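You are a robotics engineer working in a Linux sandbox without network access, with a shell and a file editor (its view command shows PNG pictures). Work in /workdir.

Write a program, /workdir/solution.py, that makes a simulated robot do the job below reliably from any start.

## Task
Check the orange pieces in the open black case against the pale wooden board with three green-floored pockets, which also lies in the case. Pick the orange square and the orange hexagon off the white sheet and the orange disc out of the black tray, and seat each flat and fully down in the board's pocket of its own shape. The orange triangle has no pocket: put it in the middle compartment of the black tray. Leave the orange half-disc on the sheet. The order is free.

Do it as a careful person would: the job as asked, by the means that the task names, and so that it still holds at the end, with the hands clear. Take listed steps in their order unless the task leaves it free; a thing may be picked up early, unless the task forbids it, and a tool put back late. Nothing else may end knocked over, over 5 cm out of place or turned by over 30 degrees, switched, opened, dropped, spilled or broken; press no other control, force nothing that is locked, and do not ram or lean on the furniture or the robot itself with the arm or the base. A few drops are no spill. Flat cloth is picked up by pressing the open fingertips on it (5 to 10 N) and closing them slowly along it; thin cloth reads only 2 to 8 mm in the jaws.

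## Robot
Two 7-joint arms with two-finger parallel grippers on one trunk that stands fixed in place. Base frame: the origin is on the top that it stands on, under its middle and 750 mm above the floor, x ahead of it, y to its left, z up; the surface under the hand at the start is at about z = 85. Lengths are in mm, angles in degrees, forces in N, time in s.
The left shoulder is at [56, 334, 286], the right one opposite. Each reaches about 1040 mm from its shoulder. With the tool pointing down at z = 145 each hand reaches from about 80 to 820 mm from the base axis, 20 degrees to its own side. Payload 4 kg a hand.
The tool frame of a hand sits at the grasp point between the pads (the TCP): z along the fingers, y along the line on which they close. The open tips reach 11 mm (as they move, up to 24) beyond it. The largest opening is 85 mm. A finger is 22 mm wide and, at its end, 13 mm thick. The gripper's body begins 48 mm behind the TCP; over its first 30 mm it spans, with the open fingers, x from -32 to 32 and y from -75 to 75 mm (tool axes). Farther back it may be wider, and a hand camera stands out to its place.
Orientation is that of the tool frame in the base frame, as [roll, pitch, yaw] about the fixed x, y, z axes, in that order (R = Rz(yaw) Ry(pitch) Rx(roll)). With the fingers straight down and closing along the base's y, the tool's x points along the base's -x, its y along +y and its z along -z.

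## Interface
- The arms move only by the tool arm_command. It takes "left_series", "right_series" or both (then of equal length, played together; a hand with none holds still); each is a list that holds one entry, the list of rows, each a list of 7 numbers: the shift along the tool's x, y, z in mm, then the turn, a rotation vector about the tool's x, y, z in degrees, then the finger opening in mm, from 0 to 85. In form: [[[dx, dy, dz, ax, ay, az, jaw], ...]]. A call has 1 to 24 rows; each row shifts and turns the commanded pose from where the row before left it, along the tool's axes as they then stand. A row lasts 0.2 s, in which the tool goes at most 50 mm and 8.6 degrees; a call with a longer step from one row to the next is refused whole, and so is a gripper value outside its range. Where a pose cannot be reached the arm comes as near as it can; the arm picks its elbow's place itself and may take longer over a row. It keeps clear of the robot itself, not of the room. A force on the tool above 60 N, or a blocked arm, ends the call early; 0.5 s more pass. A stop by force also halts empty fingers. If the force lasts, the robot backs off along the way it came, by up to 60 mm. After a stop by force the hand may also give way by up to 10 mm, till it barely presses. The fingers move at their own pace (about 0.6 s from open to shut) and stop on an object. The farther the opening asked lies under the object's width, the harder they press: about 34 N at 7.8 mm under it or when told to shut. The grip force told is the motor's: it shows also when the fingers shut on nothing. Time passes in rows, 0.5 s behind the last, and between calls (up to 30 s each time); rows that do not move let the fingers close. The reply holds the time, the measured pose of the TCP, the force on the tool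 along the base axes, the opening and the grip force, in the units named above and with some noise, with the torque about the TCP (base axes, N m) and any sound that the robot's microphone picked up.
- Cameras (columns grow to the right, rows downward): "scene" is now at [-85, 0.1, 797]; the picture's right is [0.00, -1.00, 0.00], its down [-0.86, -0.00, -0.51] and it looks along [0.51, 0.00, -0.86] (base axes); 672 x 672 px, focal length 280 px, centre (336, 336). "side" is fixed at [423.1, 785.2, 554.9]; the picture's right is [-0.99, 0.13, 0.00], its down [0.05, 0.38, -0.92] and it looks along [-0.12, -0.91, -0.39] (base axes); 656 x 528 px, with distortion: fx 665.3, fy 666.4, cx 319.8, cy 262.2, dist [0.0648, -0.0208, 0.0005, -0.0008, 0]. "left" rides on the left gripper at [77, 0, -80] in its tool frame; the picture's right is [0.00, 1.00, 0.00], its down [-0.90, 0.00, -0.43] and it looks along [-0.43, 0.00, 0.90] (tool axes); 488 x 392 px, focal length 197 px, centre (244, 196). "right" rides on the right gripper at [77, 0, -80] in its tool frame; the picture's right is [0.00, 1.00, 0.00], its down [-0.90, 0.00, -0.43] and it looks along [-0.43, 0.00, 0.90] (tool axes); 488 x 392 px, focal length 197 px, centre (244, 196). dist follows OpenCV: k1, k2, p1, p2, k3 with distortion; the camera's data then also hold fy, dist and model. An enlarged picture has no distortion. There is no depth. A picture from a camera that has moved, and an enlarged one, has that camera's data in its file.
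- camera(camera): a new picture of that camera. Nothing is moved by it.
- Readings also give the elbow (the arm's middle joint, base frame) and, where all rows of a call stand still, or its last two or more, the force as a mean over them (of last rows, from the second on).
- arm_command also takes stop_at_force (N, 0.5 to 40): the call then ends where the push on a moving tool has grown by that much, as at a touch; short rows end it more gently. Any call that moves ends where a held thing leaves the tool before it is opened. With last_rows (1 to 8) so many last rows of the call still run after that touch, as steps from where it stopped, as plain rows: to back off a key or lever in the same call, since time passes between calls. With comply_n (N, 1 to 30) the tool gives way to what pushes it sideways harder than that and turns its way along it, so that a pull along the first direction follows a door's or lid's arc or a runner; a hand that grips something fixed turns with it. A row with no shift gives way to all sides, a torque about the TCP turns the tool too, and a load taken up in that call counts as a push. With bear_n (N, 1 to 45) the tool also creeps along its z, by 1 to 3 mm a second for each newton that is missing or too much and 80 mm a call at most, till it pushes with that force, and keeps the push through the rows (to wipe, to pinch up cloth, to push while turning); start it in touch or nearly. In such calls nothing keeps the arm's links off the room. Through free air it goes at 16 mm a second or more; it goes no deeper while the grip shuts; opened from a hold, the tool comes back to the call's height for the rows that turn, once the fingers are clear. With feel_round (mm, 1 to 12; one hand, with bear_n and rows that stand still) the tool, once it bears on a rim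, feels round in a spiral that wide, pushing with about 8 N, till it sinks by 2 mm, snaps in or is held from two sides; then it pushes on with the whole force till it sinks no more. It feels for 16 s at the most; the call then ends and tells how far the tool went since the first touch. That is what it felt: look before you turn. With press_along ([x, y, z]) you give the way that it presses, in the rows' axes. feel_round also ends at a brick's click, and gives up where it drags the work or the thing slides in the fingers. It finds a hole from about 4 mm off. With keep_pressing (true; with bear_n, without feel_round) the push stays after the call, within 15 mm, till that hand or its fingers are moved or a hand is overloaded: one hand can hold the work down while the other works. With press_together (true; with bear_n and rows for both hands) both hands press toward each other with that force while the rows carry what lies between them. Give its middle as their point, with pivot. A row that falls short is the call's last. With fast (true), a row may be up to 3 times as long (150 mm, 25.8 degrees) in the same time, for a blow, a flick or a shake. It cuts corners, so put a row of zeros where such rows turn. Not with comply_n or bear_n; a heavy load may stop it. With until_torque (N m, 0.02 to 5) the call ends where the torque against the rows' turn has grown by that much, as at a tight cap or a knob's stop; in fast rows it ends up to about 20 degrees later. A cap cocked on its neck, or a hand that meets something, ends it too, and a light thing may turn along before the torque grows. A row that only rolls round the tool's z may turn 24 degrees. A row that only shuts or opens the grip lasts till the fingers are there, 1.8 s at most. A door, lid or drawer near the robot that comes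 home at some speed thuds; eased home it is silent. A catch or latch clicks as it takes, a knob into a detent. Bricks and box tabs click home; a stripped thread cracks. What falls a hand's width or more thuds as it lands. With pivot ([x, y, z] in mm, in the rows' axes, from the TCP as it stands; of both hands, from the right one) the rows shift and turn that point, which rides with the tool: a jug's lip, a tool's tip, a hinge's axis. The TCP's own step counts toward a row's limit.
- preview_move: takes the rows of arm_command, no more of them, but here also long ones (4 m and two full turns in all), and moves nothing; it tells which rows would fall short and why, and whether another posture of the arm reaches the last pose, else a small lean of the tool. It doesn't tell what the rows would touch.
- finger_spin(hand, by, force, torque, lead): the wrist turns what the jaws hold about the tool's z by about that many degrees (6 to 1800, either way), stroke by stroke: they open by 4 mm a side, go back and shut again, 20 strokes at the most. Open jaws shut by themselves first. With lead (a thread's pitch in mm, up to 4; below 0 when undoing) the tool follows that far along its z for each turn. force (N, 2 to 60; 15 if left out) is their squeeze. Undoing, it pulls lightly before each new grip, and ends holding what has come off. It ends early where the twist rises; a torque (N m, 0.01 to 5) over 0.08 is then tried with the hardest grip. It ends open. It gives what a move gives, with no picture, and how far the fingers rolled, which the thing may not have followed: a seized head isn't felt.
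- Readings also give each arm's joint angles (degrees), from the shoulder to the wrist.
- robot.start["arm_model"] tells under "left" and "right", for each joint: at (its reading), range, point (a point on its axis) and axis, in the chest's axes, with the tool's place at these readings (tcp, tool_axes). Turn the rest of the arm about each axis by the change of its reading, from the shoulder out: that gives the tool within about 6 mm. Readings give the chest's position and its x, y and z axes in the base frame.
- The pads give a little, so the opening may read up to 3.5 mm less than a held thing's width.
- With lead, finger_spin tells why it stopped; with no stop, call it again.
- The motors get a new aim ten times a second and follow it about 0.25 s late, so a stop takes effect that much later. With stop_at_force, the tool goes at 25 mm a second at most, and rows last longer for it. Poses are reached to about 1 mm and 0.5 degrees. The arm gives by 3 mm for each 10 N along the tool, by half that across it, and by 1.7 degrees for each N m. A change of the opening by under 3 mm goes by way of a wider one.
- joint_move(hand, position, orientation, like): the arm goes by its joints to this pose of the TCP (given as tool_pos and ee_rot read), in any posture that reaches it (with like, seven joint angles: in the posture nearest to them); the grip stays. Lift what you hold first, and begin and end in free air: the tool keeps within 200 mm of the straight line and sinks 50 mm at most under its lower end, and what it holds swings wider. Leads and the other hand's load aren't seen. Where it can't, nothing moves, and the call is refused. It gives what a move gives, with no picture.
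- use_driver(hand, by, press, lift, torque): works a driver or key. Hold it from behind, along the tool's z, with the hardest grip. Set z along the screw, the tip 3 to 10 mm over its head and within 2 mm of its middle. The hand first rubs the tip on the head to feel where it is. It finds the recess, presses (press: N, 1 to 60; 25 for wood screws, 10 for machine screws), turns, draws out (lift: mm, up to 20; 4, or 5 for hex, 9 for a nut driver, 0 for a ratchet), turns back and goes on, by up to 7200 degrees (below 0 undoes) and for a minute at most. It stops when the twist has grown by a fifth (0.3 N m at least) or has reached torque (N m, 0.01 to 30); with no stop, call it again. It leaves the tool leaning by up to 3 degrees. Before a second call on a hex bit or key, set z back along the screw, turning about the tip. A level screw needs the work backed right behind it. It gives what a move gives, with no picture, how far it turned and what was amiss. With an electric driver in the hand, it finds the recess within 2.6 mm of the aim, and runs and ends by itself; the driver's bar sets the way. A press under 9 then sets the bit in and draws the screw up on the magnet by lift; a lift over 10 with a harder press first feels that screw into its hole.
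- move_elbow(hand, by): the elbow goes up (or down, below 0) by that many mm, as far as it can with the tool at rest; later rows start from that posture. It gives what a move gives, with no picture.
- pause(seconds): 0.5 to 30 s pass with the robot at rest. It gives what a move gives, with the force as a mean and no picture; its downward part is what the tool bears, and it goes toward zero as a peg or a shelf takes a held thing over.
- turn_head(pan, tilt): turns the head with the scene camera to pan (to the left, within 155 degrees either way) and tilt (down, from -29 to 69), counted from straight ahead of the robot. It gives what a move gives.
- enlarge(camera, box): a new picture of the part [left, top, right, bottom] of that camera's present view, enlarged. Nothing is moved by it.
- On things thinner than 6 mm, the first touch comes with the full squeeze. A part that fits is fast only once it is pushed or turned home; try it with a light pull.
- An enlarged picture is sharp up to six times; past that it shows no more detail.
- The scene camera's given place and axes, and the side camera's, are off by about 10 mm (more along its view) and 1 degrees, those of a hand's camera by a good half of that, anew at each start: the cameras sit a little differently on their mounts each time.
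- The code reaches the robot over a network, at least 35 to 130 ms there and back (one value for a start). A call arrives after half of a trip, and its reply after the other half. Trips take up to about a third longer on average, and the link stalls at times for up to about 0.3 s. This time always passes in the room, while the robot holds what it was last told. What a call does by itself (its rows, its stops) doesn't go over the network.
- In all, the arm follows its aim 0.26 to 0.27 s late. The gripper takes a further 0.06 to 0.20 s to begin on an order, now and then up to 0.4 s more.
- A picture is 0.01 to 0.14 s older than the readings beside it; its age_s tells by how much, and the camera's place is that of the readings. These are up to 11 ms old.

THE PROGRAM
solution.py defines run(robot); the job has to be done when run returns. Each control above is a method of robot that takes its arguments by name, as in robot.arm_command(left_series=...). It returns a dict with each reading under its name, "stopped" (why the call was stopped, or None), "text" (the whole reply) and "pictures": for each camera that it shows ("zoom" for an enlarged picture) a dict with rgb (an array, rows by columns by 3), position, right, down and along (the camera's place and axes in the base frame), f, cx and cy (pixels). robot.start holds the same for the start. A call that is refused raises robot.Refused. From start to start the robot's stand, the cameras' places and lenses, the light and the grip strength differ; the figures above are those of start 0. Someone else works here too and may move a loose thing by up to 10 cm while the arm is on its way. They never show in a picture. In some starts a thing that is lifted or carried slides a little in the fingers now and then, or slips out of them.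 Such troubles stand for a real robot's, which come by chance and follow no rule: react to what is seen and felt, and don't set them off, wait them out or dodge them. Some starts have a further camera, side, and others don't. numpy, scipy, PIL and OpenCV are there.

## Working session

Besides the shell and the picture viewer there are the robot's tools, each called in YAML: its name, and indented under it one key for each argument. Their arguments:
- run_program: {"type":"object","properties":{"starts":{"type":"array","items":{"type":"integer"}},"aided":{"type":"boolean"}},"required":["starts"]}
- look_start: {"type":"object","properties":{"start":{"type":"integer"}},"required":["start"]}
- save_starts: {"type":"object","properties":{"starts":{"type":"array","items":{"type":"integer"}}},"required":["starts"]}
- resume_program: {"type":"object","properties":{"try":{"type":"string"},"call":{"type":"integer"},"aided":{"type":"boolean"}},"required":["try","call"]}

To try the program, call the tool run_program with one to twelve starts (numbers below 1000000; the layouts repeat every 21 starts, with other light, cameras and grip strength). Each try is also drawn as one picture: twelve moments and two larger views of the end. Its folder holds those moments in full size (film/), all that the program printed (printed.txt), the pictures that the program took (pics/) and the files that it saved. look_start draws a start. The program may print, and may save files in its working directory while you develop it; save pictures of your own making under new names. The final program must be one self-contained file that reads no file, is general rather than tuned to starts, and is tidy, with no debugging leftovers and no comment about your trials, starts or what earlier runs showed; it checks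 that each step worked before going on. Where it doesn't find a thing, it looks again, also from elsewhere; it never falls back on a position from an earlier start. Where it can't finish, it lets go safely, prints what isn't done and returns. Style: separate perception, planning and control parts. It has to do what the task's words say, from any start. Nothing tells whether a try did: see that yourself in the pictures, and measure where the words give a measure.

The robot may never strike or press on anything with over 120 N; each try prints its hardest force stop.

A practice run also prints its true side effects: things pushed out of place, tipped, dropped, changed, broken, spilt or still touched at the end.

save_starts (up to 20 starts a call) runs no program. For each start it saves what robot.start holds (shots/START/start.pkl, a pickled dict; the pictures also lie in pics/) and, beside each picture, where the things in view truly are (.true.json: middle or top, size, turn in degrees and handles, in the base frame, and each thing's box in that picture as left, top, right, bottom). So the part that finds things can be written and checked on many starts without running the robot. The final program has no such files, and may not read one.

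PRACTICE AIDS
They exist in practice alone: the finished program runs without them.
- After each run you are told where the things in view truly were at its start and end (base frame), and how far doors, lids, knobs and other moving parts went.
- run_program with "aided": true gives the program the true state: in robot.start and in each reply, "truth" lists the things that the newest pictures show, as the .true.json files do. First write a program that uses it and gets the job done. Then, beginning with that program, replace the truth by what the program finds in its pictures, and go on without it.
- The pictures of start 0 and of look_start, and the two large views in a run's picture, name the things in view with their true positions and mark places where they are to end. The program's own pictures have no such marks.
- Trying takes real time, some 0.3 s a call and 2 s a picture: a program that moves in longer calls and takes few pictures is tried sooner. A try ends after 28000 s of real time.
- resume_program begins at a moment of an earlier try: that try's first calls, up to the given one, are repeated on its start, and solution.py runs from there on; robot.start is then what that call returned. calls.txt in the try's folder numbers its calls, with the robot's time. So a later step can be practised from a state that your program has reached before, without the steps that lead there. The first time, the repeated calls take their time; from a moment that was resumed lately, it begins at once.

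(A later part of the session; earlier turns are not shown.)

View /workdir/runs/016_start22/film.png

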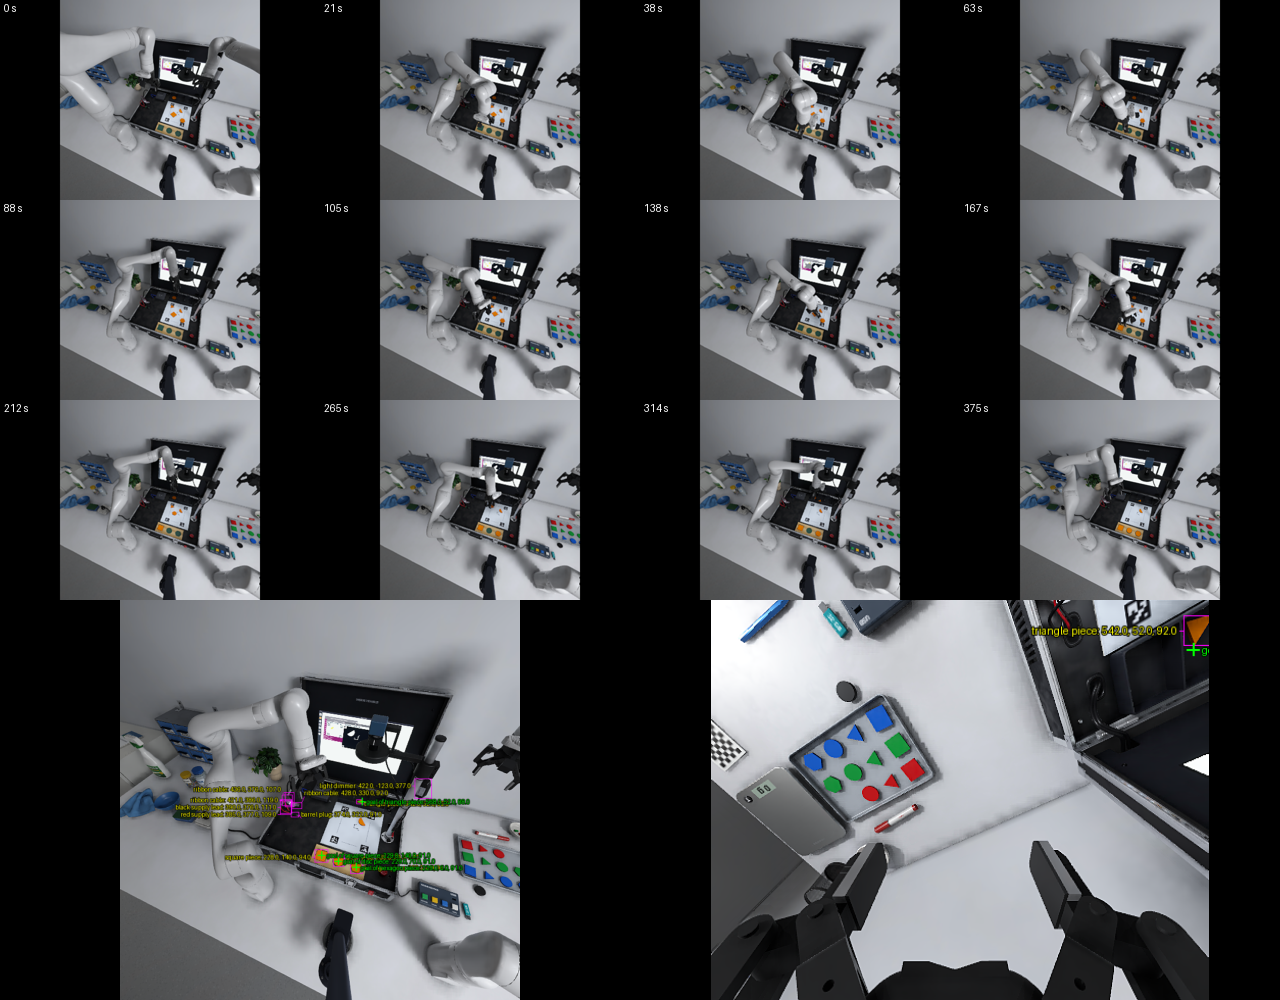

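```bash
cd /workdir && cp solution.py dev/final_v3.py && cp -r src dev/src_v3 && cat runs/016_start22/calls.txt | cut -c1-170 | head -230; ls runs/016_start22 runs/016_start22/pics | head -120
```

```text
1 0.2 s camera
2 3.6 s joint_move
3 6.1 s joint_move
4 8.7 s joint_move
5 8.8 s enlarge
6 14.6 s arm_command
7 15.9 s arm_command
8 19.4 s arm_command
9 19.6 s enlarge
10 20.9 s move_elbow
11 22.7 s arm_command
12 22.8 s enlarge
13 24.3 s move_elbow
14 26.9 s arm_command
15 28.2 s move_elbow
16 31.4 s arm_command
17 31.6 s enlarge
18 32.9 s move_elbow
19 35.9 s arm_command
20 36.0 s enlarge
21 38.4 s move_elbow
22 40.6 s arm_command
23 40.7 s enlarge
24 42.7 s move_elbow
25 45.4 s arm_command
26 45.5 s enlarge
27 47.6 s move_elbow
28 50.5 s arm_command
29 50.6 s enlarge
30 52.5 s arm_command
31 52.6 s enlarge
32 57.6 s move_elbow
33 61.1 s arm_command
34 62.7 s move_elbow
35 66.2 s arm_command
36 66.3 s enlarge
37 68.4 s move_elbow
38 71.2 s arm_command
39 71.3 s enlarge
40 73.6 s move_elbow
41 75.3 s arm_command
42 78.2 s arm_command
43 78.3 s enlarge
44 80.1 s move_elbow
45 82.9 s arm_command
46 83.0 s enlarge
47 87.7 s arm_command
48 90.9 s arm_command
49 91.0 s enlarge
50 92.7 s arm_command
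51 94.4 s arm_command
52 95.2 s arm_command
53 96.8 s arm_command
54 98.7 s arm_command
55 99.8 s arm_command
56 101.2 s arm_command
57 103.9 s arm_command
58 105.3 s arm_command
59 105.4 s enlarge
60 108.4 s arm_command
61 108.5 s enlarge
62 110.6 s move_elbow
63 112.4 s arm_command
64 115.3 s arm_command
65 115.4 s enlarge
66 117.3 s move_elbow
67 120.0 s arm_command
68 120.1 s enlarge
69 124.5 s arm_command
70 130.0 s arm_command
71 131.8 s move_elbow
72 131.9 s enlarge
73 133.6 s arm_command
74 135.5 s arm_command
75 136.3 s arm_command
76 137.9 s arm_command
77 139.5 s arm_command
78 139.6 s enlarge
79 143.1 s arm_command
80 144.5 s move_elbow
81 147.8 s arm_command
82 149.0 s move_elbow
83 152.3 s arm_command
84 153.4 s move_elbow
85 153.6 s enlarge
86 153.7 s enlarge
87 155.2 s arm_command
88 156.9 s arm_command
89 157.0 s enlarge
90 158.3 s arm_command
91 160.2 s arm_command
92 160.3 s enlarge
93 163.0 s arm_command
94 166.5 s arm_command
95 167.7 s move_elbow
96 171.1 s arm_command
97 172.9 s move_elbow
98 176.2 s arm_command
99 177.8 s move_elbow
100 177.9 s enlarge
101 179.3 s arm_command
102 182.8 s arm_command
103 184.4 s move_elbow
104 187.7 s arm_command
105 189.1 s arm_command
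106 189.2 s enlarge
107 191.0 s move_elbow
108 193.8 s arm_command
109 193.9 s enlarge
110 196.3 s move_elbow
111 198.1 s arm_command
112 201.0 s arm_command
113 201.2 s enlarge
114 203.0 s move_elbow
115 205.7 s arm_command
116 205.8 s enlarge
117 211.8 s arm_command
118 215.3 s arm_command
119 215.4 s enlarge
120 217.1 s arm_command
121 217.9 s arm_command
122 220.0 s arm_command
123 220.8 s arm_command
124 222.4 s arm_command
125 224.0 s arm_command
126 224.1 s enlarge
127 227.5 s arm_command
128 228.9 s move_elbow
129 231.5 s arm_command
130 233.0 s move_elbow
131 235.6 s arm_command
132 237.0 s move_elbow
133 237.1 s enlarge
134 237.3 s enlarge
135 238.8 s arm_command
136 239.6 s arm_command
137 240.4 s arm_command
138 242.0 s arm_command
139 242.1 s enlarge
140 243.5 s arm_command
141 245.1 s arm_command
142 245.2 s enlarge
143 251.6 s arm_command
144 256.7 s arm_command
145 258.1 s move_elbow
146 262.1 s arm_command
147 263.6 s move_elbow
148 263.7 s enlarge
149 265.4 s arm_command
150 267.2 s arm_command
151 268.0 s arm_command
152 269.7 s arm_command
153 271.4 s arm_command
154 271.5 s enlarge
155 274.9 s arm_command
156 275.9 s arm_command
157 277.5 s arm_command
158 281.4 s arm_command
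159 284.5 s arm_command
160 285.9 s arm_command
161 286.1 s enlarge
162 289.2 s arm_command
163 289.3 s enlarge
164 291.4 s move_elbow
165 293.3 s arm_command
166 296.2 s arm_command
167 296.3 s enlarge
168 298.1 s move_elbow
169 300.8 s arm_command
170 300.9 s enlarge
171 308.9 s arm_command
172 311.3 s arm_command
173 311.4 s enlarge
174 313.9 s arm_command
175 315.5 s arm_command
176 316.4 s arm_command
177 317.9 s arm_command
178 320.2 s arm_command
179 320.3 s enlarge
180 325.4 s arm_command
181 328.9 s arm_command
182 330.5 s move_elbow
183 333.1 s arm_command
184 334.4 s move_elbow
185 334.6 s enlarge
186 334.8 s enlarge
187 336.3 s arm_command
188 338.2 s arm_command
189 338.3 s enlarge
190 339.7 s arm_command
191 341.3 s arm_command
192 341.4 s enlarge
193 344.9 s arm_command
194 346.3 s move_elbow
195 349.6 s arm_command
196 350.8 s arm_command
197 350.9 s enlarge
198 352.9 s move_elbow
199 355.8 s arm_command
200 355.9 s enlarge
201 358.0 s move_elbow
202 360.1 s arm_command
203 362.7 s arm_command
204 362.8 s enlarge
205 364.8 s move_elbow
206 367.4 s arm_command
207 367.5 s enlarge
208 374.8 s arm_command
runs/016_start22:
calls.txt
film
film.png
pics
printed.txt
solution.py

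runs/016_start22/pics:
000_left.json
000_left.png
000_right.json
000_right.png
000_scene.json
000_scene.png
000_side.json
000_side.png
001_scene.json
001_scene.png
006_zoom.json
006_zoom.png
011_zoom.json
011_zoom.png
015_zoom.json
015_zoom.png
021_zoom.json
021_zoom.png
025_zoom.json
025_zoom.png
029_zoom.json
029_zoom.png
033_zoom.json
033_zoom.png
037_zoom.json
037_zoom.png
039_zoom.json
039_zoom.png
046_zoom.json
046_zoom.png
050_zoom.json
050_zoom.png
055_zoom.json
055_zoom.png
059_zoom.json
059_zoom.png
063_zoom.json
063_zoom.png
076_zoom.json
076_zoom.png
078_zoom.json
078_zoom.png
083_zoom.json
083_zoom.png
087_zoom.json
087_zoom.png
092_zoom.json
092_zoom.png
099_zoom.json
099_zoom.png
107_zoom.json
107_zoom.png
108_zoom.json
108_zoom.png
112_zoom.json
112_zoom.png
115_zoom.json
115_zoom.png
125_zoom.json
125_zoom.png
132_zoom.json
132_zoom.png
135_zoom.json
135_zoom.png
140_zoom.json
140_zoom.png
143_zoom.json
143_zoom.png
147_zoom.json
147_zoom.png
155_zoom.json
155_zoom.png
163_zoom.json
163_zoom.png
164_zoom.json
164_zoom.png
169_zoom.json
169_zoom.png
172_zoom.json
172_zoom.png
179_zoom.json
179_zoom.png
186_zoom.json
186_zoom.png
194_zoom.json
194_zoom.png
196_zoom.json
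196_zoom.png
200_zoom.json
200_zoom.png
204_zoom.json
204_zoom.png
207_zoom.json
207_zoom.png
214_zoom.json
214_zoom.png
221_zoom.json
221_zoom.png
222_zoom.json
222_zoom.png
225_zoom.json
225_zoom.png
228_zoom.json
228_zoom.png
234_zoom.json
234_zoom.png
237_zoom.json
237_zoom.png
241_zoom.json
241_zoom.png
244_zoom.json
```

```bash
cd /workdir && sed -n 520,1010p solution.py
```

```text
    return view.match_colour(is_wood, _board_distance, BOARD.radius, (5, 5), yaws)[0]


def find_tray(picture, near, reach):
    """The tray's pose, from its rim, which is lighter than the walls below it, or None."""
    view = PlanView(picture, near, reach + TRAY.radius, 1.2)
    pose, _ = view.match_shade(_compartment_distance, TRAY.radius, np.arange(-15, 16))
    view = PlanView(picture, pose, TRAY.radius, 0.7)
    pose, score = view.match_shade(_compartment_distance, TRAY.radius, np.arange(-2, 3) / 3)
    return pose if score > 0.45 and picture.shows(pose.place(TRAY.ring())).all() else None


def orange_patches(picture, near, reach):
    """The orange patches of a piece's size on the level of `near`: their middles and half widths."""
    view = PlanView(picture, Pose(near), reach, 1.5)
    _, _, stats, middles = cv2.connectedComponentsWithStats(is_orange(view.rgb).astype(np.uint8))
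    return [(view.points[round(row), round(column)], max(width, height) * view.step / 2)
            for (_, _, width, height, area), (column, row) in zip(stats[1:], middles[1:])
            if 120 < area * view.step ** 2 < 6000]


def _match_piece(picture, kind, plane, reach):
    view = PlanView(picture, plane, reach, 0.8)
    return view.match_colour(is_orange, kind.outline.distance, kind.outline.radius, (6, 3),
                             np.arange(0, kind.period or 1, 6))


def refit_piece(picture, kind, pose, height, tilt):
    """A piece that should be at about this pose, from one picture: its pose and its support.

    One picture tells little of height and tilt, so they are given up only on clear evidence.
    """
    kept, free = (fit_face([picture], PIECE_FACES[kind], pose, *spread, (5, 3, 2, 1))
                  for spread in ((height, tilt), (2, 10)))
    return free if free[1] > kept[1] + 0.15 else kept


def fit_piece(pictures, kind, pose, resting_height):
    """A piece's pose and its support, from the pictures that show it well.

    It is taken to lie flat on what is under it, unless another pose fits its edges clearly better.
    """
    face = PIECE_FACES[kind]
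    good = [p for p in pictures if p.shows_freely(pose.place(face.points)).mean() > 0.9
            and fit_face([p], face, pose, 2, 3)[1] > 0.55]
    if not good:
        return pose, 0.0
    free, support = fit_face(good, face, pose, 5, 8 if len(good) > 1 else 3, (4, 3, 2, 1))
    resting = good[0].seen_at_height(free.at, resting_height(free.at))
    flat = fit_face(good, face, Pose.level(resting, free.yaw), 0.15)
    return flat if flat[1] > support - FLAT_ALLOWANCE else (free, support)


def find_pieces(pictures, near, reach, resting_height):
    """The pieces that lie about level, as {kind: pose}, and the patches that none of them explains."""
    fits, patches = [], []
    for picture in pictures[::-1]:
        for middle, size in orange_patches(picture, near, reach):
            patches.append(middle)
            sure = {kind: pose for support, kind, pose in fits if support > 0.85}
            if size < 28 and any(level_distance(middle, pose.at) < 8 for pose in sure.values()):
                continue
            for kind in (kind for kind in KINDS if kind not in sure):
                pose, score = _match_piece(picture, kind, Pose(middle), size + 12)
                if score > 0.4:
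                    pose, support = fit_piece(pictures, kind, pose, resting_height)
                    fits.append((support, kind, pose))
    pieces = {}
    for support, kind, pose in sorted(fits, key=lambda fit: -fit[0]):
        if support > 0.6 and all(level_distance(pose.at, other.at) > 14 for other in pieces.values()):
            pieces.setdefault(kind, pose)
    return pieces, [middle for middle in patches
                    if all(level_distance(middle, pose.at) > 14 for pose in pieces.values())]


def _silhouette(picture, pose, kind):
    """The outline of a piece in a picture, in pixels."""
    corners = pose.place(np.r_[kind.outline.ring(), kind.outline.ring(-THICKNESS)])
    return Outline(cv2.convexHull(np.float32(picture.pixels(corners)))[:, 0])


def _patch_border(picture, near, others):
    """Pixels round the orange patch nearest to a point, but for those that belong to the other pieces."""
    orange = is_orange(255 * picture.light ** (1 / GAMMA)).astype(np.uint8)
    orange = cv2.morphologyEx(orange, cv2.MORPH_OPEN, np.ones((3, 3)))
    size, aim, borders = picture.pixel_size(near), picture.pixels(near), []
    for contour in cv2.findContours(orange, cv2.RETR_EXTERNAL, cv2.CHAIN_APPROX_NONE)[0]:
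        border = contour[:, 0].astype(float)
        for kind, pose in others.items():
            border = border[_silhouette(picture, pose, kind).distance(border) * size > 1.5]
        if len(border) * size > 35:
            borders.append(border[::len(border) // 60 + 1])
    return min(borders, key=lambda border: np.linalg.norm(border.mean(axis=0) - aim), default=None)


def _triangulate(views):
    """The point nearest to the lines of sight through the middles of the pictures' pixels."""
    matrix, sums = np.zeros((3, 3)), np.zeros(3)
    for picture, pixels in views:
        line = picture.camera.axes @ _rays(picture, pixels).mean(axis=0)
        across = np.eye(3) - np.outer(line, line) / (line @ line)
        matrix, sums = matrix + across, sums + across @ picture.camera.at
    return np.linalg.lstsq(matrix, sums, rcond=None)[0]


def find_leaning_piece(pictures, kind, near, others):
    """A piece at any tilt, from its outline in two or more pictures: its pose and its support."""
    views = [(picture, _patch_border(picture, near, others)) for picture in pictures]
    views = [(picture, border) for picture, border in views if border is not None]
    middle = _triangulate(views)
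    if len(views) < 2 or np.linalg.norm(middle - near) > 70:
        return Pose(near), 0.0

    def errors(pose):
        return np.concatenate([_silhouette(picture, pose, kind).distance(border) * picture.pixel_size(middle)
                               for picture, border in views])

    def refined(pose, scale):
        spread = np.array([6, 6, 6, 15, 15, 15])
        return pose.nudged(adjust(lambda change: errors(pose.nudged(change)), np.zeros(6), spread, scale, 3))

    def support(pose):
        return float(np.mean(np.abs(errors(pose)) < 0.6))

    poses = [Pose(middle, rotation(direction(axis) * tilt)) @ Pose.level(UP * THICKNESS / 2, turn)
             for tilt in (15, 40, 65, 88) for axis in range(0, 360, 30)
             for turn in np.arange(0, kind.period or 1, 30)]
    for count, scale in (30, 4), (10, 2), (4, 0.8):
        poses.sort(key=lambda pose: np.abs(errors(pose)).mean())
        poses = [refined(pose, scale) for pose in poses[:count]]
    best = max(poses, key=support)
    upper_face = best if best.axes[2, 2] > 0 else best @ Pose(-UP * THICKNESS, np.diag([1, -1, -1]))
    return upper_face, support(best)


def calibrate(shots, board):
    """Adjust the hand camera's mount and the board's pose until all pictures agree on the pockets.

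    Gives the mount, the board's pose and each picture's share of agreeing edges.
    """
    given = [Picture(shot) for shot in shots]
    fits = [fit_face([picture], BOARD_FACE, find_board(picture, board.at, 40) or board, 20, 3, (5, 3, 1.5))
            for picture in given]
    if sum(support > 0.4 for _, support in fits) < 3:
        return np.zeros(7), board, [0.0] * len(shots)
    marks = BOARD.rim(100)[0]

    def rough_errors(trial):
        mount, pose = Pose(trial[:3], rotation(trial[3:6])), board.nudged(trial[7:])
        return np.concatenate([(p.camera @ mount).local(pose.place(marks)) - p.camera.local(seen.place(marks))
                               for p, (seen, support) in zip(given, fits) if support > 0.4]).ravel()

    def errors(trial):
        mount, pose = Pose(trial[:3], rotation(trial[3:6])), board.nudged(trial[7:])
        return [edge_errors(p.camera @ mount, _rays(p, pixels, 1 + trial[6] / 100), BOARD_FACE, pose)
                for p, pixels in zip(given, edges)]

    spread, values = np.array([10, 10, 10, 2, 2, 2, 0.3, 50, 50, 4, 0.03, 0.03, 20]), np.zeros(13)
    for scale in (100, 5):
        values = adjust(rough_errors, values, spread, scale, 3)
    for reach in (4, 2, 1):
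        edges = [find_edges(Picture(shot, values[:7]), BOARD_FACE, board.nudged(values[7:]), reach)
                 for shot in shots]
        values = adjust(lambda trial: np.concatenate(errors(trial)), values, spread, 0.6 * reach, 3)
    supports = [np.sum(np.abs(e) < EDGE_TOLERANCE) / len(BOARD_FACE.points) for e in errors(values)]
    return values[:7], board.nudged(values[7:]), supports


def reading_offset(shots, tools):
    """By how much the hand camera's given places lie off the frame of the tool's readings."""
    terms = np.vstack([np.c_[tool.axes, np.eye(3)] for tool in tools] + [[0, 0, 0, 0, 0, 0.5]])
    spans = [shot["position"] - tool.at for shot, tool in zip(shots, tools)]
    return np.linalg.lstsq(terms, np.concatenate([*spans, [0]]), rcond=None)[0][3:]


class Cameras:
    """Takes pictures, and corrects those of the hand camera."""

    def __init__(self, robot, tool):
        self.robot = robot
        self.whole = Picture(robot.start["pictures"]["left"])
        self.in_tool = tool.inverse() @ self.whole.camera
        self.mount, self.offset = np.zeros(7), np.zeros(3)

    def scene(self):
        return Picture(self.robot.camera(camera="scene")["pictures"]["scene"])

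    def hand_shot(self, tool, points):
        """What the hand camera sees of these points, as large as they fit."""
        self.whole.camera = tool @ self.in_tool @ Pose(self.mount[:3], rotation(self.mount[3:6]))
        pixels, size = np.clip(self.whole.pixels(points), 0, self.whole.size), self.whole.size
        extent = size * np.clip(np.max(np.ptp(pixels, axis=0) / size), 1 / 6, 1)
        corner = np.clip((pixels.min(axis=0) + pixels.max(axis=0) - extent) / 2, 0, size - extent)
        box = [int(round(edge)) for edge in (*corner, *(corner + extent))]
        return self.robot.enlarge(camera="left", box=box)["pictures"]["zoom"]

    def corrected(self, shot, tool, gap):
        """A hand camera's shot as a picture in which the fingers are marked."""
        picture = Picture({**shot, "position": shot["position"] - self.offset}, self.mount)
        fingers = finger_points(gap - 2)
        for side in (-1, 1):
            picture.cover(tool.place(fingers[fingers[:, 1] * side > 0]))
        return picture


# ==================================================================================================
# Planning
# ==================================================================================================

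class Trouble(Exception):
    """A step did not work out; the job looks again and decides anew."""


class NoWay(Trouble):
    """No clear way to an aim was found."""


@dataclass(frozen=True)
class Aim:
    """A pose of the tool. `heading` is where its camera side faces; with a positive `lean` the
    wrist leans to that side. The fingers close along a level line."""
    at: np.ndarray
    heading: float
    lean: float = 0.0

    @classmethod
    def of(cls, pose):
        heading = np.degrees(np.arctan2(pose.axes[0, 1], -pose.axes[1, 1]))
        return cls(pose.at, 280 + wrap(heading - 280), -np.degrees(np.arcsin(pose.axes[2, 0])))

    @property
    def pose(self):
        axes = rotation(UP * self.heading) @ np.diag([1, -1, -1]) @ rotation((0, -self.lean, 0))
        return Pose(self.at, axes)

    def shifted(self, by):
        return replace(self, at=self.at + by)

    def at_height(self, z):
        return replace(self, at=np.array([*self.at[:2], z]))

    def towards(self, other, share):
        return Aim(self.at + (other.at - self.at) * share,
                   self.heading + (other.heading - self.heading) * share,
                   self.lean + (other.lean - self.lean) * share)

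    def steps_to(self, other, shift, turn):
        """Even steps to the other aim, none longer than `shift` or turning more than `turn`."""
        count = max(np.linalg.norm(other.at - self.at) / shift,
                    np.hypot(other.heading - self.heading, other.lean - self.lean) / turn)
        return [self.towards(other, share) for share in np.linspace(0, 1, int(count) + 2)[1:]]


class Arm:
    """An arm's kinematics, and its links as balls."""
    SHOULDER, ELBOW, WRIST = 1, 3, 5

    def __init__(self, start, hand):
        model = start["arm_model"][hand]
        chest = Pose(start["chest position"], np.transpose(start["chest axes"]))
        self.zero = np.array(model["at"])
        self.range = np.array(model["range"])
        self.points = chest.place(model["point"])
        axes = np.array(model["axis"]) @ chest.axes.T
        self.axes = axes / np.linalg.norm(axes, axis=1, keepdims=True)
        self.tool = chest @ Pose(model["tcp"], np.transpose(model["tool_axes"]))

    def frames(self, joints):
        """The tool's pose, and a point and the axis of each joint."""
        turned, shift, points, axes = np.eye(3), np.zeros(3), [], []
        for point, axis, angle in zip(self.points, self.axes, joints - self.zero):
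            points.append(turned @ point + shift)
            axes.append(turned @ axis)
            turned = turned @ rotation(axis * angle)
            shift = points[-1] - turned @ point
        return Pose(shift, turned) @ self.tool, np.array(points), np.array(axes)

    def _swivel(self, points):
        """How far the elbow is swung from straight up to the left, and which way it swings on."""
        line = points[self.WRIST] - points[self.SHOULDER]
        line /= np.linalg.norm(line)
        left = np.cross(UP, line)
        left /= np.linalg.norm(left)
        elbow = points[self.ELBOW] - points[self.SHOULDER]
        swing = np.cross(elbow, line)
        return np.degrees(np.arctan2(elbow @ left, elbow @ np.cross(line, left))), swing / (swing @ swing)

    def swivel(self, joints):
        return self._swivel(self.frames(joints)[1])[0]

    def solve(self, joints, target, swivel=None, rounds=2):
        """The nearest joint angles that reach a nearby pose, if given with this swing of the elbow."""
        for _ in range(rounds):
            tool, points, axes = self.frames(joints)
            jacobian = np.r_[np.cross(axes, tool.at - points).T / 300, axes.T]
            error = np.r_[(target.at - tool.at) / 300, cv2.Rodrigues(target.axes @ tool.axes.T)[0][:, 0]]
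            if swivel is not None:
                angle, swing = self._swivel(points)
                row = np.cross(axes, points[self.ELBOW] - points) @ swing * (np.arange(7) < self.ELBOW)
                jacobian, error = np.r_[jacobian, [row]], np.r_[error, np.radians(swivel - angle)]
            damped = jacobian @ jacobian.T + 1e-5 * np.eye(len(error))
            joints = joints + np.clip(np.degrees(jacobian.T @ np.linalg.solve(damped, error)), -25, 25)
        return joints

    def follow(self, joints, aims, swivel=None):
        """The postures that the arm takes as the tool passes through the aims."""
        postures = []
        for aim in aims:
            joints = self.solve(joints, aim.pose, swivel)
            postures.append(joints)
        return postures

    def leeway(self, postures):
        """The least angle left to a joint's limit."""
        return float(min(np.min(postures - self.range[:, 0]), np.min(self.range[:, 1] - postures)))

    def balls(self, postures):
        """The centres of the balls in each posture, and their radii."""
        shares, centres = np.linspace(0, 1, 9)[:, None], []
        for joints in postures:
            tool, points, _ = self.frames(joints)
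            shoulder, elbow, wrist = points[[self.SHOULDER, self.ELBOW, self.WRIST]]
            centres.append(np.r_[(shoulder + elbow)[None] / 2, elbow + shares * (wrist - elbow),
                                 tool.place(HAND_BALLS[:, :3])])
        return np.array(centres), np.r_[60, 68, 60, 52, 48, 48, 48, 50, 55, 62, HAND_BALLS[:, 3]]


@dataclass
class Scene:
    """Where things were last seen."""
    sheet: Pose
    board: Pose = None
    tray: Pose = None
    pieces: dict = field(default_factory=dict)

    def solids(self, without=None):
        """Everything that the robot must keep clear of."""
        solids = [part.carried_by(self.sheet) for part in TALL_PARTS + LOW_PARTS]
        solids.append(Prism(self.sheet, SHEET, -SHEET_HEIGHT, 0))
        solids.append(Prism(self.sheet, CASE_INSIDE, -90, -SHEET_HEIGHT))
        solids.append(Prism(self.sheet, Outline.rectangle(3000, 3000), -200, -80))
        if self.board:
            solids.append(Prism(self.board, BOARD, -BOARD_HEIGHT, 0))
        if self.tray:
            solids += [Prism(self.tray, wall, -TRAY_HEIGHT, 0) for wall in TRAY_WALLS]
        else:
            solids.append(Prism(self.sheet, BEHIND_SHEET, -3, TRAY_HEIGHT))
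        return solids + [Prism(pose, kind.outline, -THICKNESS, 0)
                         for kind, pose in self.pieces.items() if kind != without]

    def surface(self, points, margin=0.0):
        """The height of the deck, the sheet, the board's top or the tray's floor under each point."""
        heights = np.full(np.shape(points)[:-1], self.sheet.at[2] - SHEET_HEIGHT)
        layers = (self.sheet, SHEET, 0), (self.tray, TRAY, TRAY_DEPTH), (self.board, BOARD, 0)
        for pose, outline, depth in layers:
            if pose:
                heights = np.where(outline.distance(pose.local(points)) < margin, pose.at[2] - depth, heights)
        return heights

    def in_case(self, point):
        return CASE_INSIDE.distance(self.sheet.local(point)) < 15

    def resting_height(self, point):
        """The height of the top of a piece that lies flat, and right down, at this point."""
        in_pocket = any(pocket.distance(self.board.local(point)) < 0 for pocket in POCKETS.values())
        return float(self.surface(point)) + THICKNESS - POCKET_DEPTH * in_pocket

    def overlaps_another(self, kind):
        rim = self.pieces[kind].place(kind.outline.rim(4)[0])
        return any(other.outline.distance(pose.local(rim)).min() < 0
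                   for other, pose in self.pieces.items() if other != kind)

    def overhang(self, kind, pose):
        """How far a piece reaches beyond the pocket or compartment that it belongs in."""
        frame, outline = (self.board, POCKETS[kind]) if kind.pocket else (self.tray, COMPARTMENTS[1])
        return float(outline.distance(frame.local(pose.place(kind.outline.ring()))).max())

    def in_place(self, kind):
        """Whether a piece was last seen where it belongs, and right down."""
        pose = self.pieces.get(kind)
        if pose is None:
            return False
        if not kind.pocket:
            return self.overhang(kind, pose) < 1.5 and pose.at[2] < self.tray.at[2] - 8 and pose.tilt < 30
        height = pose.at[2] - THICKNESS - (self.board.at[2] - POCKET_DEPTH)
        return self.overhang(kind, pose) < 0.7 and pose.tilt < 3 and height < 1.3

    def goal(self, kind):
        if kind.pocket:
            return Spot(self.board @ Pose((0, kind.pocket_y, 0)), kind.period)
        return Spot(self.tray @ Pose(-UP * TRAY_DEPTH))


@dataclass
class Spot:
    """Where a piece is to be brought down. With a period, its turn has to match the pose's."""
    pose: Pose
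    period: float = 0.0


def clearance(solids, points, radii=0.0, enough=60.0):
    """The least distance, up to `enough`, between the solids and one or more sets of points or balls."""
    points = points.reshape(-1, *points.shape[-2:])
    middles = points.mean(axis=1)
    extent = np.max(np.linalg.norm(points - middles[:, None], axis=2) + radii)
    for solid in solids:
        close = solid.distance(middles) - extent < enough
        if close.any():
            enough = min(enough, float(np.min(solid.distance(points[close]) - radii)))
    return enough


def nearby(solids, point, reach):
    return [solid for solid in solids if solid.distance(point) < reach]


@dataclass
class Load:
    """A piece in the hand: its pose in the tool's frame."""
    kind: Kind
    pose: Pose

    def points(self):
        corners = self.kind.outline.corners
        corners = np.r_[corners, (corners + np.roll(corners, 1, axis=0)) / 2][::1 + len(corners) // 12]
        return self.pose.place(np.c_[corners, np.full(len(corners), -THICKNESS)])


@dataclass
class Grasp:
    """A way to take a piece. The fingers come down `offset` beside its middle, with `spare` room."""
    kind: Kind
    piece: Pose
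    heading: float
    lean: float
    offset: float = 0.0
    spare: float = 10.0
    difficulty: float = 0.0

    def __post_init__(self):
        corners = self.piece.place(self.kind.outline.ring())
        along = (corners - self.piece.at) @ direction(self.heading - 90)
        self.width, self.middle = float(np.ptp(along)), (along.max() + along.min()) / 2
        self.opening = self.width + self.spare
        sides = along < along.min() + 1.5, along > along.max() - 1.5
        self.top = min(corners[side, 2].mean() for side in sides)

    def moved_to(self, piece):
        turn = wrap(piece.yaw - self.piece.yaw, self.kind.period) if self.kind.period else 0.0
        return replace(self, piece=piece, heading=self.heading + turn)

    def aim(self, level):
        """The tool's aim at which the shut fingertips reach down to this level."""
        lean = np.radians(self.lean)
        # Leaning pads hold with their low corner, so the piece's middle goes near that corner.
        inset = min(PAD_HALF_WIDTH, 1.5 / max(abs(np.tan(lean)), 1e-6))
        hold = np.sign(lean) * (PAD_HALF_WIDTH - inset) * np.cos(lean) - tip_reach(self.width) * np.sin(lean)
        aside = direction(self.heading - 90) * (self.middle + self.offset)
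        at = self.piece.at + aside - direction(self.heading) * hold
        return Aim(np.array([*at[:2], level + tip_depth(self.width, self.lean)]), self.heading, self.lean)


TIP_LIFT, RELEASE, SHUT = 0.8, 8.0, 2.0
STEEP, ON_EDGE = 35.0, 68.0  # tilts from which a piece is hard to take, and from which it is toppled
CRAMPED = 45.0  # the difficulty from which a piece is better slid to a freer place than taken
LEANS = (0, -10, 10, -15, 15, -20, 20, -25)
SWIVEL = 80.0
HEADINGS = (160.0, 375.0)
ARM_MARGIN, TIP_MARGIN, JOINT_MARGIN = 15.0, 3.0, 6.0
STATIONS = [(-20, 160), (140, 130), (-130, 140), (-175, 20), (-175, -70), (60, 200)]  # round the sheet
SEARCH_LIMIT = 150
LEAST_BEND = 5.0  # of the shoulder: when it is straight, two joints share an axis and their angles are loose
EASY_POSTURE = np.array([-30.0, 70.0, -95.0, 110.0, 70.0, 85.0, 95.0])


class Planner:
    """Chooses grasps and routes that keep the whole arm clear of the scene."""

    def __init__(self, arm, scene):
        self.arm = arm
        self.scene = scene

    def rest(self):
        """An aim high over the bare deck beside the sheet, where the arm has room to turn."""
        return Aim(self.scene.sheet.place((-10, 190, 180)), 230, -12)

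    def posture(self, aim):
        """The joint angles for an aim with the elbow swung out, or None if it is out of reach."""
        start = Aim.of(self.arm.frames(EASY_POSTURE)[0])
        joints = self.arm.follow(EASY_POSTURE, start.steps_to(aim, 90, 30) + [aim], SWIVEL)[-1]
        reached = np.linalg.norm(self.arm.frames(joints)[0].at - aim.at) < 1
```

```bash
cd /workdir && sed -n 1010,1450p solution.py
```

```text
        reached = np.linalg.norm(self.arm.frames(joints)[0].at - aim.at) < 1
        return joints if reached and self.arm.leeway(joints) > JOINT_MARGIN + 3 else None

    def arm_room(self, postures, solids):
        return clearance(solids, *self.arm.balls(postures))

    def aim_room(self, aim, solids):
        joints = self.posture(aim)
        return -np.inf if joints is None else self.arm_room([joints], solids)

    @staticmethod
    def _hand_points(gap, load):
        return np.r_[finger_points(gap), load.points()] if load else finger_points(gap)

    def hover(self, aim, gap, load=None, room=TIP_MARGIN + 3, without=None):
        """The lowest aim straight above this one at which fingers and load are clear of all."""
        solids = nearby(self.scene.solids(without), aim.at, 130)
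        points = aim.pose.place(self._hand_points(gap, load))
        rise = next((z for z in range(0, 120, 2) if clearance(solids, points + UP * z) >= room), 120)
        return aim.shifted(UP * rise)

    def viewpoints(self, point, views):
        """Aims with room from which the hand camera sees the point. A view is a heading, a lean
        and the point's place in the tool's frame."""
        solids = self.scene.solids()
        for heading, lean, in_tool in views:
            aim = Aim(point - Aim(np.zeros(3), heading, lean).pose.place(in_tool), heading, lean)
            if self.aim_room(aim, solids) > 2 * ARM_MARGIN:
                yield aim

    # ---- routes

    def route(self, joints, goal, gap, load=None, trail=()):
        """The stops of a clear way to the goal, if need be back by the trail of earlier stops.
        Before each leg the elbow is swung back out."""
        start, solids = Aim.of(self.arm.frames(joints)[0]), self.scene.solids()
        low = min(start.at[2], goal.at[2])
        places = [self.scene.sheet.place((x, y, 0)) for x, y in STATIONS]
        stations = [self._outwards(start), self._outwards(goal)] + [
            replace(aim, at=place) for place in places for aim in (start, start.towards(goal, 0.5), goal)]
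        stations = [aim.at_height(low) for aim in stations] + list(trail)
        available = min(self.arm_room([joints], solids), self.aim_room(goal, solids)) - 1
        for margin in ARM_MARGIN, ARM_MARGIN / 2:
            stops = self._search(joints, [goal, *stations], gap, load, min(margin, max(available, 0)))
            if stops:
                return stops
        raise NoWay("no clear way for the arm")

    def _search(self, joints, stations, gap, load, margin):
        """The shortest way to the first of the stations by way of the others, or None."""
        def effort(a, b):
            return level_distance(a.at, b.at) + 2 * np.hypot(a.heading - b.heading, a.lean - b.lean)

        queue, order, closed, solids = [], itertools.count(), set(), self.scene.solids()

        def branch_out(spent, posture, stops):
            here = Aim.of(self.arm.frames(posture)[0])
            for index, station in enumerate(stations):
                cost = spent + effort(here, station) + 30
                guess = cost + effort(station, stations[0]) + 30 * bool(index)
                heapq.heappush(queue, (guess, next(order), cost, index, posture, stops))

        branch_out(0.0, joints, [])
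        for _ in range(SEARCH_LIMIT):
            while queue and queue[0][3] in closed:
                heapq.heappop(queue)
            if not queue:
                break
            _, _, spent, index, posture, stops = heapq.heappop(queue)
            station = self.hover(stations[index], gap, load) if index else stations[0]
            if index and self.aim_room(station, solids) < margin:
                closed.add(index)
                continue
            more, posture = self._passage(posture, station, gap, load, margin)
            if more and not index:
                return stops + more
            if more:
                closed.add(index)
                branch_out(spent, posture, stops + more)
        return None

    def _passage(self, joints, goal, gap, load, margin):
        """The stops of the direct way to the goal, if it is clear, and the posture at its end."""
        stops = Aim.of(self.arm.frames(joints)[0]).steps_to(goal, 240, 60)
        stops = [self.hover(aim, gap, load) for aim in stops[:-1]] + [goal]
        for stop in stops:
            room, _, joints = self.leg(self.elbow_out(joints), stop, gap, load)
            if room < margin:
                return None, None
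        return stops, joints

    def _outwards(self, aim):
        """The aim moved so that the wrist draws away from the ring light."""
        away = (aim.pose.place(-300 * UP) - self.scene.sheet.at) * [1, 1, 0]
        return aim.shifted(70 * away / np.linalg.norm(away))

    def leg(self, joints, goal, gap, load):
        """The best of a straight, a low and a high way: the arm's room, the corners, the end posture."""
        start = Aim.of(self.arm.frames(joints)[0])
        solids, points = self.scene.solids(), self._hand_points(gap, load)
        ends = clearance(solids, np.array([aim.pose.place(points) for aim in (start, goal)]))
        families = [[[goal]]] + [
            ([start.at_height(z), goal.at_height(z), goal] for z in np.arange(level, level + 80, 4))
            for level in sorted((start.at[2], goal.at[2]))]
        best = (-np.inf, None, joints)
        for family in families:
            corners = next((corners for corners in family if self._tip_room(start, corners, points, solids)
                            >= min(TIP_MARGIN, ends - 0.5)), None)
            if corners and best[0] < ARM_MARGIN + 10:
                postures = np.array(self.arm.follow(joints, self._steps(start, corners, 20, 7)))
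                if self.arm.leeway(postures) >= min(JOINT_MARGIN, self.arm.leeway(joints) - 1):
                    option = (self.arm_room(postures, solids), corners, postures[-1])
                    best = option if option[0] > best[0] + 1 else best
        return best

    @staticmethod
    def _steps(start, corners, shift, turn):
        return [step for a, b in zip([start, *corners], corners) for step in a.steps_to(b, shift, turn)]

    def _tip_room(self, start, corners, points, solids):
        swept = np.array([aim.pose.place(points) for aim in self._steps(start, corners, 10, 8)])
        return clearance(solids, swept, enough=TIP_MARGIN)

    def elbow_out(self, joints):
        """The posture with the elbow back at its usual swing, if that is worth doing and safe."""
        tool, swivel, postures = self.arm.frames(joints)[0], self.arm.swivel(joints), [joints]
        if abs(swivel - SWIVEL) < 8:
            return joints
        for angle in np.linspace(swivel, SWIVEL, 7)[1:]:
            postures.append(self.arm.solve(postures[-1], tool, angle))
        solids = self.scene.solids()
        needed = min(ARM_MARGIN, self.arm_room([joints], solids) - 1)
        safe = self.arm_room(postures, solids) >= needed and self.arm.leeway(np.array(postures)) > 3
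        return postures[-1] if safe else joints

    def elbow_change(self, joints):
        """By how much the elbow rises as it swings back out."""
        before, after = (self.arm.frames(q)[1][Arm.ELBOW, 2] for q in (joints, self.elbow_out(joints)))
        return float(after - before)

    def unfolding(self, joints):
        """Postures to pass through, joint by joint, from any start to the working posture."""
        high = self.posture(self.rest())
        if high is None:
            raise Trouble("the case is out of the arm's reach")

        def upright(turn):
            return np.array([turn, LEAST_BEND, turn, 97, 0, 78, high[6]])

        ways = [[high], [upright(joints[0]), high], [upright(joints[0]), upright(high[0]), high]]
        solids, rooms = self.scene.solids(), []
        for way in ways:
            passed = np.vstack([np.linspace(a, b, 16) for a, b in zip([joints, *way], way)])
            strayed = np.ptp([self.arm.frames(q)[0].at for q in passed], axis=0).max()
            rooms.append(min(self.arm_room(passed, solids), 45) - max(strayed - 280, 0))
        if max(rooms) < min(ARM_MARGIN, self.arm_room([joints], solids) - 5):
            raise Trouble("no clear way to the working posture")
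        return ways[int(np.argmax(rooms))]

    def parking(self, arm, joints):
        """The corners of a way that takes the idle right hand away from the case."""
        start = Aim.of(arm.frames(joints)[0])
        aside = min(start.at[1], self.scene.sheet.at[1] - 380)
        at = np.array([min(start.at[0], 500), aside, max(start.at[2], 380)])
        before, after = (np.arctan2(*(point - arm.points[0])[1::-1]) for point in (start.at, at))
        goal = Aim(at, start.heading + np.degrees(after - before), start.lean)
        solids = self.scene.solids()

        def crowding(way):
            centres, radii = arm.balls(arm.follow(joints, self._steps(start, way, 15, 7)))
            rooms = np.min([(solid.distance(centres) - radii).min(axis=1) for solid in solids], axis=0)
            return np.exp(-rooms / 10).sum()

        escapes = [np.array(step) * 35 for step in itertools.product((0, 1, -1), (0, -1), (0, 1))]
        return min(([start.shifted(step), goal.shifted(step * [1, 0, 0])] for step in escapes), key=crowding)

    # ---- grasps and places

    def _standing_above(self, level, point, without):
        """The solids near a point that reach higher than the level."""
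        return [solid for solid in nearby(self.scene.solids(without), point + UP * 25, 90)
                if solid.pose.place(solid.outline.ring(solid.high))[:, 2].max() > level + 0.5]

    @staticmethod
    def _finger_room(aim, gap, solids, closing_to=None):
        """How far the fingers stay from the solids as they come down to the aim, and close there."""
        points = aim.pose.place(finger_points(gap))
        closed = [aim.pose.place(tip_points(closing_to))] if closing_to else []
        return clearance(solids, np.vstack([points, points + UP * 14, *closed]), enough=10.0)

    def _crowding(self, aim, above, solids):
        """A cost that grows as the arm comes near things or its limits, at an aim and above it."""
        joints = self.posture(aim)
        if joints is None:
            return np.inf
        room = self.arm_room([joints, self.arm.solve(joints, above.pose)], solids)
        if room < ARM_MARGIN / 2:
            return np.inf
        return max(30 - room, 0) / 2 + 4 * max(ARM_MARGIN - room, 0) + max(20 - self.arm.leeway(joints), 0)

    def floor(self, grasp):
        """The level to which the fingertips can come down beside the piece, but not below it."""
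        level = grasp.top - THICKNESS
        tips = grasp.aim(level).pose.place(np.r_[tip_points(grasp.width), tip_points(grasp.opening)])
        return level + max(0.0, float(np.max(self.scene.surface(tips, 1.5) - tips[:, 2])))

    def _headings(self, kind, piece):
        """The headings at which the fingers close on two opposite sides or corners of a piece."""
        if piece.tilt > 18:
            first, turn = np.degrees(np.arctan2(piece.axes[1, 2], piece.axes[0, 2])), 180
        elif kind.period:
            first, turn = piece.yaw + 90, np.gcd(kind.period, 180)
        else:
            first, turn = self.scene.tray.yaw, 15
        return [h for h in np.arange(first - 720, first + 720, turn) if HEADINGS[0] <= h <= HEADINGS[1]]

    def _grasps(self, kind, piece):
        """Ways to take a piece, each with a cost for how little room and hold the fingers have."""
        options, standing = [], {}
        for heading, lean in itertools.product(self._headings(kind, piece), LEANS):
            rated = []
            for spare, offset in [(10, 0), (7, 0), *itertools.product((7, 10), (-2, 2)), (6, -1), (6, 1)]:
                grasp = Grasp(kind, piece, heading, lean, offset, spare)
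                floor = self.floor(grasp)
                if round(floor) not in standing:
                    standing[round(floor)] = self._standing_above(round(floor) + 1, piece.at, kind)
                room = self._finger_room(grasp.aim(floor), grasp.opening, standing[round(floor)], grasp.width)
                room, hold = min(room, spare / 2 - abs(offset) + 1), grasp.top - floor
                grasp.difficulty = (6 * max(6 - room, 0) + 60 * max(1 - room, 0)
                                    + (12 + abs(lean) / 2) * max(4.5 - hold, 0) + 200 * max(0.6 - hold, 0)
                                    + CRAMPED * (piece.tilt > STEEP))
                rated.append(grasp)
                if room >= 6 or room < -8:
                    break
            grasp = min(rated, key=lambda grasp: grasp.difficulty)
            slant = abs(piece.axes[:, 2] @ direction(heading - 90))
            options.append((grasp.difficulty + 100 * slant + abs(lean) + abs(heading - 260) / 20, grasp))
        return sorted(options, key=lambda option: option[0])

    def choose_grasp(self, kind, failed):
        """The best grasp, preferably one with which the piece can go straight to its place, or None."""
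        piece, solids, best = self.scene.pieces[kind], self.scene.solids(kind), (300.0, None)
        for cost, grasp in self._grasps(kind, piece) if piece.tilt < ON_EDGE else ():
            if cost >= best[0]:
                break
            aim = grasp.aim(self.floor(grasp) + TIP_LIFT)
            cost += sum(25 if abs(grasp.lean - earlier.lean) < 1 else 10 for earlier in failed
                        if abs(grasp.heading - earlier.heading) < 10)
            cost += self._crowding(aim, self.hover(aim, grasp.opening, room=10), solids)
            if cost < best[0]:
                load = Load(kind, aim.pose.inverse() @ piece)
                cost += min(self.placement(load, self.scene.goal(kind), aim.heading, grasp.width)[0], 90)
                best = min(best, (cost, grasp), key=lambda option: option[0])
        return best[1]

    def _room_at(self, point, kind):
        """How far it is from a point on a surface to the things that stand in the fingers' way.
        Several things near it leave less room than the nearest one alone."""
        point = np.array([*point[:2], self.scene.surface(point)])
        distances = [solid.distance(point) for solid in self._standing_above(point[2] + 3, point, kind)]
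        return float(-12 * np.log(np.exp(-np.array([50, *distances]) / 12).sum()))

    def _freeing_shift(self, kind, piece):
        """A level shift, clear of everything, after which a piece lies flat and with more room, or None."""
        rim = piece.place(kind.outline.rim(3)[0] - UP * (THICKNESS - 1))
        rim[:, 2] += np.clip(np.max(self.scene.surface(rim) - rim[:, 2]) + 0.5, 0, 1.5)  # errors of sight
        solids = nearby(self.scene.solids(kind), piece.at, 90)
        needed = [np.clip(solid.distance(rim).min() - 0.5, -0.9, 0) for solid in solids]
        best = (self._room_at(piece.at, kind) + 0.2 if piece.tilt < 3 else 0.0, None)
        for length, angle in itertools.product((5, 10, 15, 22, 30, 45), range(0, 360, 20)):
            shift = direction(angle) * length
            drops = rim[:, 2].min() - self.scene.surface(rim + shift)
            gain = self._room_at(piece.at + shift, kind) - length / 30
            if gain > best[0] and np.ptp(drops) < 0.5 and drops[0] < 10:
                path = rim + shift * np.linspace(0.2, 1, 12)[:, None, None]
                if all(solid.distance(path).min() >= room for solid, room in zip(solids, needed)):
                    best = (gain, shift)
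        return best[1]

    def choose_slide(self, kind):
        """An aim at which the shut fingertips press on a piece, and the shift that frees it, or None.
        A piece that stands on its edge is toppled to the side with more room."""
        piece, solids, best = self.scene.pieces[kind], self.scene.solids(kind), (np.inf, None)
        if piece.tilt > ON_EDGE:
            corners, normal = piece.place(kind.outline.ring(-THICKNESS / 2)), UP
            contact, facing = corners[corners[:, 2].argmax()], 25 * piece.axes[:, 2] * [1, 1, 0]
            shift = max(facing, -facing, key=lambda side: self._room_at(piece.at + side / 4, kind))
        else:
            contact, normal, shift = piece.at, piece.axes[:, 2], self._freeing_shift(kind, piece)
        if shift is None:
            return None
        near, onwards = nearby(solids, piece.at, 120), shift - normal * (shift @ normal)
        for lean, heading, ahead in itertools.product(LEANS, np.arange(180, HEADINGS[1], 30), (0, 5, 9)):
            tips = Aim(np.zeros(3), heading, lean).pose.place(tip_points(SHUT))
            lowest = tips[tips @ normal < np.min(tips @ normal) + 1].mean(axis=0)
            aim = Aim(contact + ahead * onwards / np.linalg.norm(onwards) - lowest, heading, lean)
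            ends = aim, aim.shifted(shift)
            room = min(self._finger_room(end, SHUT, near) for end in ends)
            cost = 10 * max(4 - room, 0) + abs(lean) + ahead + abs(heading - 260) / 20
            if room > 1 and cost < best[0]:
                cost += max(self._crowding(end, self.hover(end, SHUT, room=12), solids) for end in ends)
                best = min(best, (cost, (aim, shift)), key=lambda option: option[0])
        return best[1]

    @staticmethod
    def place_aim(load, spot, heading):
        """The aim near this heading that brings the load down on the spot, as level as can be."""
        normal = load.pose.axes[:, 2]
        lean = float(np.clip(np.degrees(np.arctan2(-normal[0], -normal[2])), -28, 28))
        if spot.period:
            held = Aim(np.zeros(3), heading, lean).pose @ load.pose
            heading += wrap(spot.pose.yaw - held.yaw, spot.period)
        tool = Aim(np.zeros(3), heading, lean).pose
        middle = tool.place(load.pose.place(-UP * THICKNESS))
        return Aim(spot.pose.at - [*middle[:2], tool.place(load.points())[:, 2].min()], heading, lean)

    def placement(self, load, spot, heading, gap):
        """The best aim for bringing the load down on the spot, coming with this heading, and its cost."""
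        solids, best = self.scene.solids(load.kind), (np.inf, None)
        standing = self._standing_above(spot.pose.at[2] + 1.5, spot.pose.at, load.kind)
        for option in np.arange(spot.pose.yaw - 360, 720, spot.period or 30):
            aim = self.place_aim(load, spot, option)
            if HEADINGS[0] <= aim.heading <= HEADINGS[1]:
                room = self._finger_room(aim, gap + RELEASE, standing, gap)
                cost = 4 * max(8 - room, 0) + 40 * max(1 - room, 0) + abs(aim.heading - heading) / 15
                if cost < best[0]:
                    cost += self._crowding(aim, self.hover(aim, gap, load, 10, load.kind), solids)
                    best = min(best, (cost, aim), key=lambda option: option[0])
        return best

    def free_spots(self, kind):
        """Spots on the sheet or the bare deck beside it for setting a piece down, the roomiest first."""
        points = self.scene.sheet.place([(x, y, 0) for x in (-80, -40, 0, 40) for y in (-40, 0, 40, 80, 165)])
        points[:, 2] = self.scene.surface(points)
        rooms = [self._room_at(point, kind) for point in points]
        return [Spot(Pose(points[i])) for i in np.argsort(rooms)[::-1] if rooms[i] > 30]


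# ==================================================================================================
# Control
# ==================================================================================================

OPEN, SQUEEZE = 85.0, 8.0
MAX_ROWS = 24
TOUCH_FORCE, DRAG_FORCE, GUARD_FORCE = 3.0, 4.0, 10.0


class Hand:
    """Moves one arm and keeps its latest readings."""

    def __init__(self, robot, name):
        self.robot = robot
        self.name = name
        self.reading = robot.start
        self.jaw = OPEN
        self.squeezing = False

    @property
    def pose(self):
        axes = Rotation.from_euler("xyz", self.reading[f"{self.name}_ee_rot"], degrees=True).as_matrix()
        return Pose(self.reading[f"{self.name}_tool_pos"], axes)

    @property
    def aim(self):
        return Aim.of(self.pose)

    @property
    def joints(self):
        return np.array(self.reading[f"{self.name}_joint angles"])

    @property
    def gap(self):
        return self.reading[f"{self.name}_finger_gap"]

    @property
    def holding(self):
        return self.gap > self.jaw + 3

    def _call(self, control, **arguments):
        """Calls a control; gives the reason why it was stopped, if it was."""
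        try:
            self.reading = getattr(self.robot, control)(**arguments)
        except self.robot.Refused as refusal:
            raise Trouble(f"{control} was refused: {refusal}") from refusal
        return self.reading["stopped"]

    def _play(self, poses, **options):
        """Takes the tool from where it is through the poses, one row each."""
        steps = [a.inverse() @ b for a, b in zip([self.pose, *poses], poses)]
        rows = [[*map(float, step.at), *map(float, rotation_vector(step.axes)), float(self.jaw)]
                for step in steps]
        for first in range(0, len(rows), MAX_ROWS):
            series = {f"{self.name}_series": [rows[first:first + MAX_ROWS]]}
            stopped = self._call("arm_command", **series, **options)
            if stopped:
                return stopped
        return None

    def follow(self, corners, pace=25.0, **options):
        """Goes along straight lines from corner to corner, easing in and out of each."""
        aims = []
        for a, b in zip([self.aim, *corners], corners):
            count = len(a.steps_to(b, pace, 5.0))
            ramp = np.minimum(np.arange(count + 2), np.arange(count + 2)[::-1]).clip(max=1) + 1.0
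            if np.linalg.norm(b.at - a.at) + abs(b.heading - a.heading) + abs(b.lean - a.lean) > 0.1:
                aims += [a.towards(b, share) for share in np.cumsum(ramp) / ramp.sum()]
        stopped = self._play([aim.pose for aim in aims + corners[-1:]], **options)
        if stopped:
            raise Trouble(f"the {self.name} arm was stopped: {stopped}")
        if np.linalg.norm(self.pose.at - corners[-1].at) > 8:
            raise Trouble(f"the {self.name} arm fell short of its aim")

    def shift(self, by, pace=4.0, wait=0, **options):
        """Shifts the tool without turning it, after `wait` still rows; gives the reason of any stop."""
        start, count = self.pose, int(np.linalg.norm(by) / pace) + 1
        shares = [0] * wait + list(np.linspace(0, 1, count + 1)[1:])
        return self._play([Pose(start.at + by * share, start.axes) for share in shares], **options)

    def miss(self, aim):
        """How far the fingertips would have to shift to be where the aim puts them."""
        tip = UP * tip_reach(self.gap)
        return aim.pose.place(tip) - self.pose.place(tip)

    def settle(self, aim, tolerance):
        """Comes down on an aim until the fingertips are within the tolerance of it sideways."""
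        self.follow([aim], 6.0, stop_at_force=GUARD_FORCE)
        for _ in range(8):
            miss = self.miss(aim)
            if np.hypot(*miss[:2]) < tolerance:
                return
            self.shift(miss)

    def touch_down(self, depth):
        """Lowers the tool until it touches; gives whether it did within this depth."""
        return bool(self.shift(-UP * depth, 1.5, stop_at_force=TOUCH_FORCE))

    def drag(self, by):
        """Shifts the tool while it presses lightly on what it touches, and eases off again."""
        self.shift(by, 3.0, wait=5, bear_n=DRAG_FORCE, stop_at_force=GUARD_FORCE)
        self.shift(UP * 3)
```

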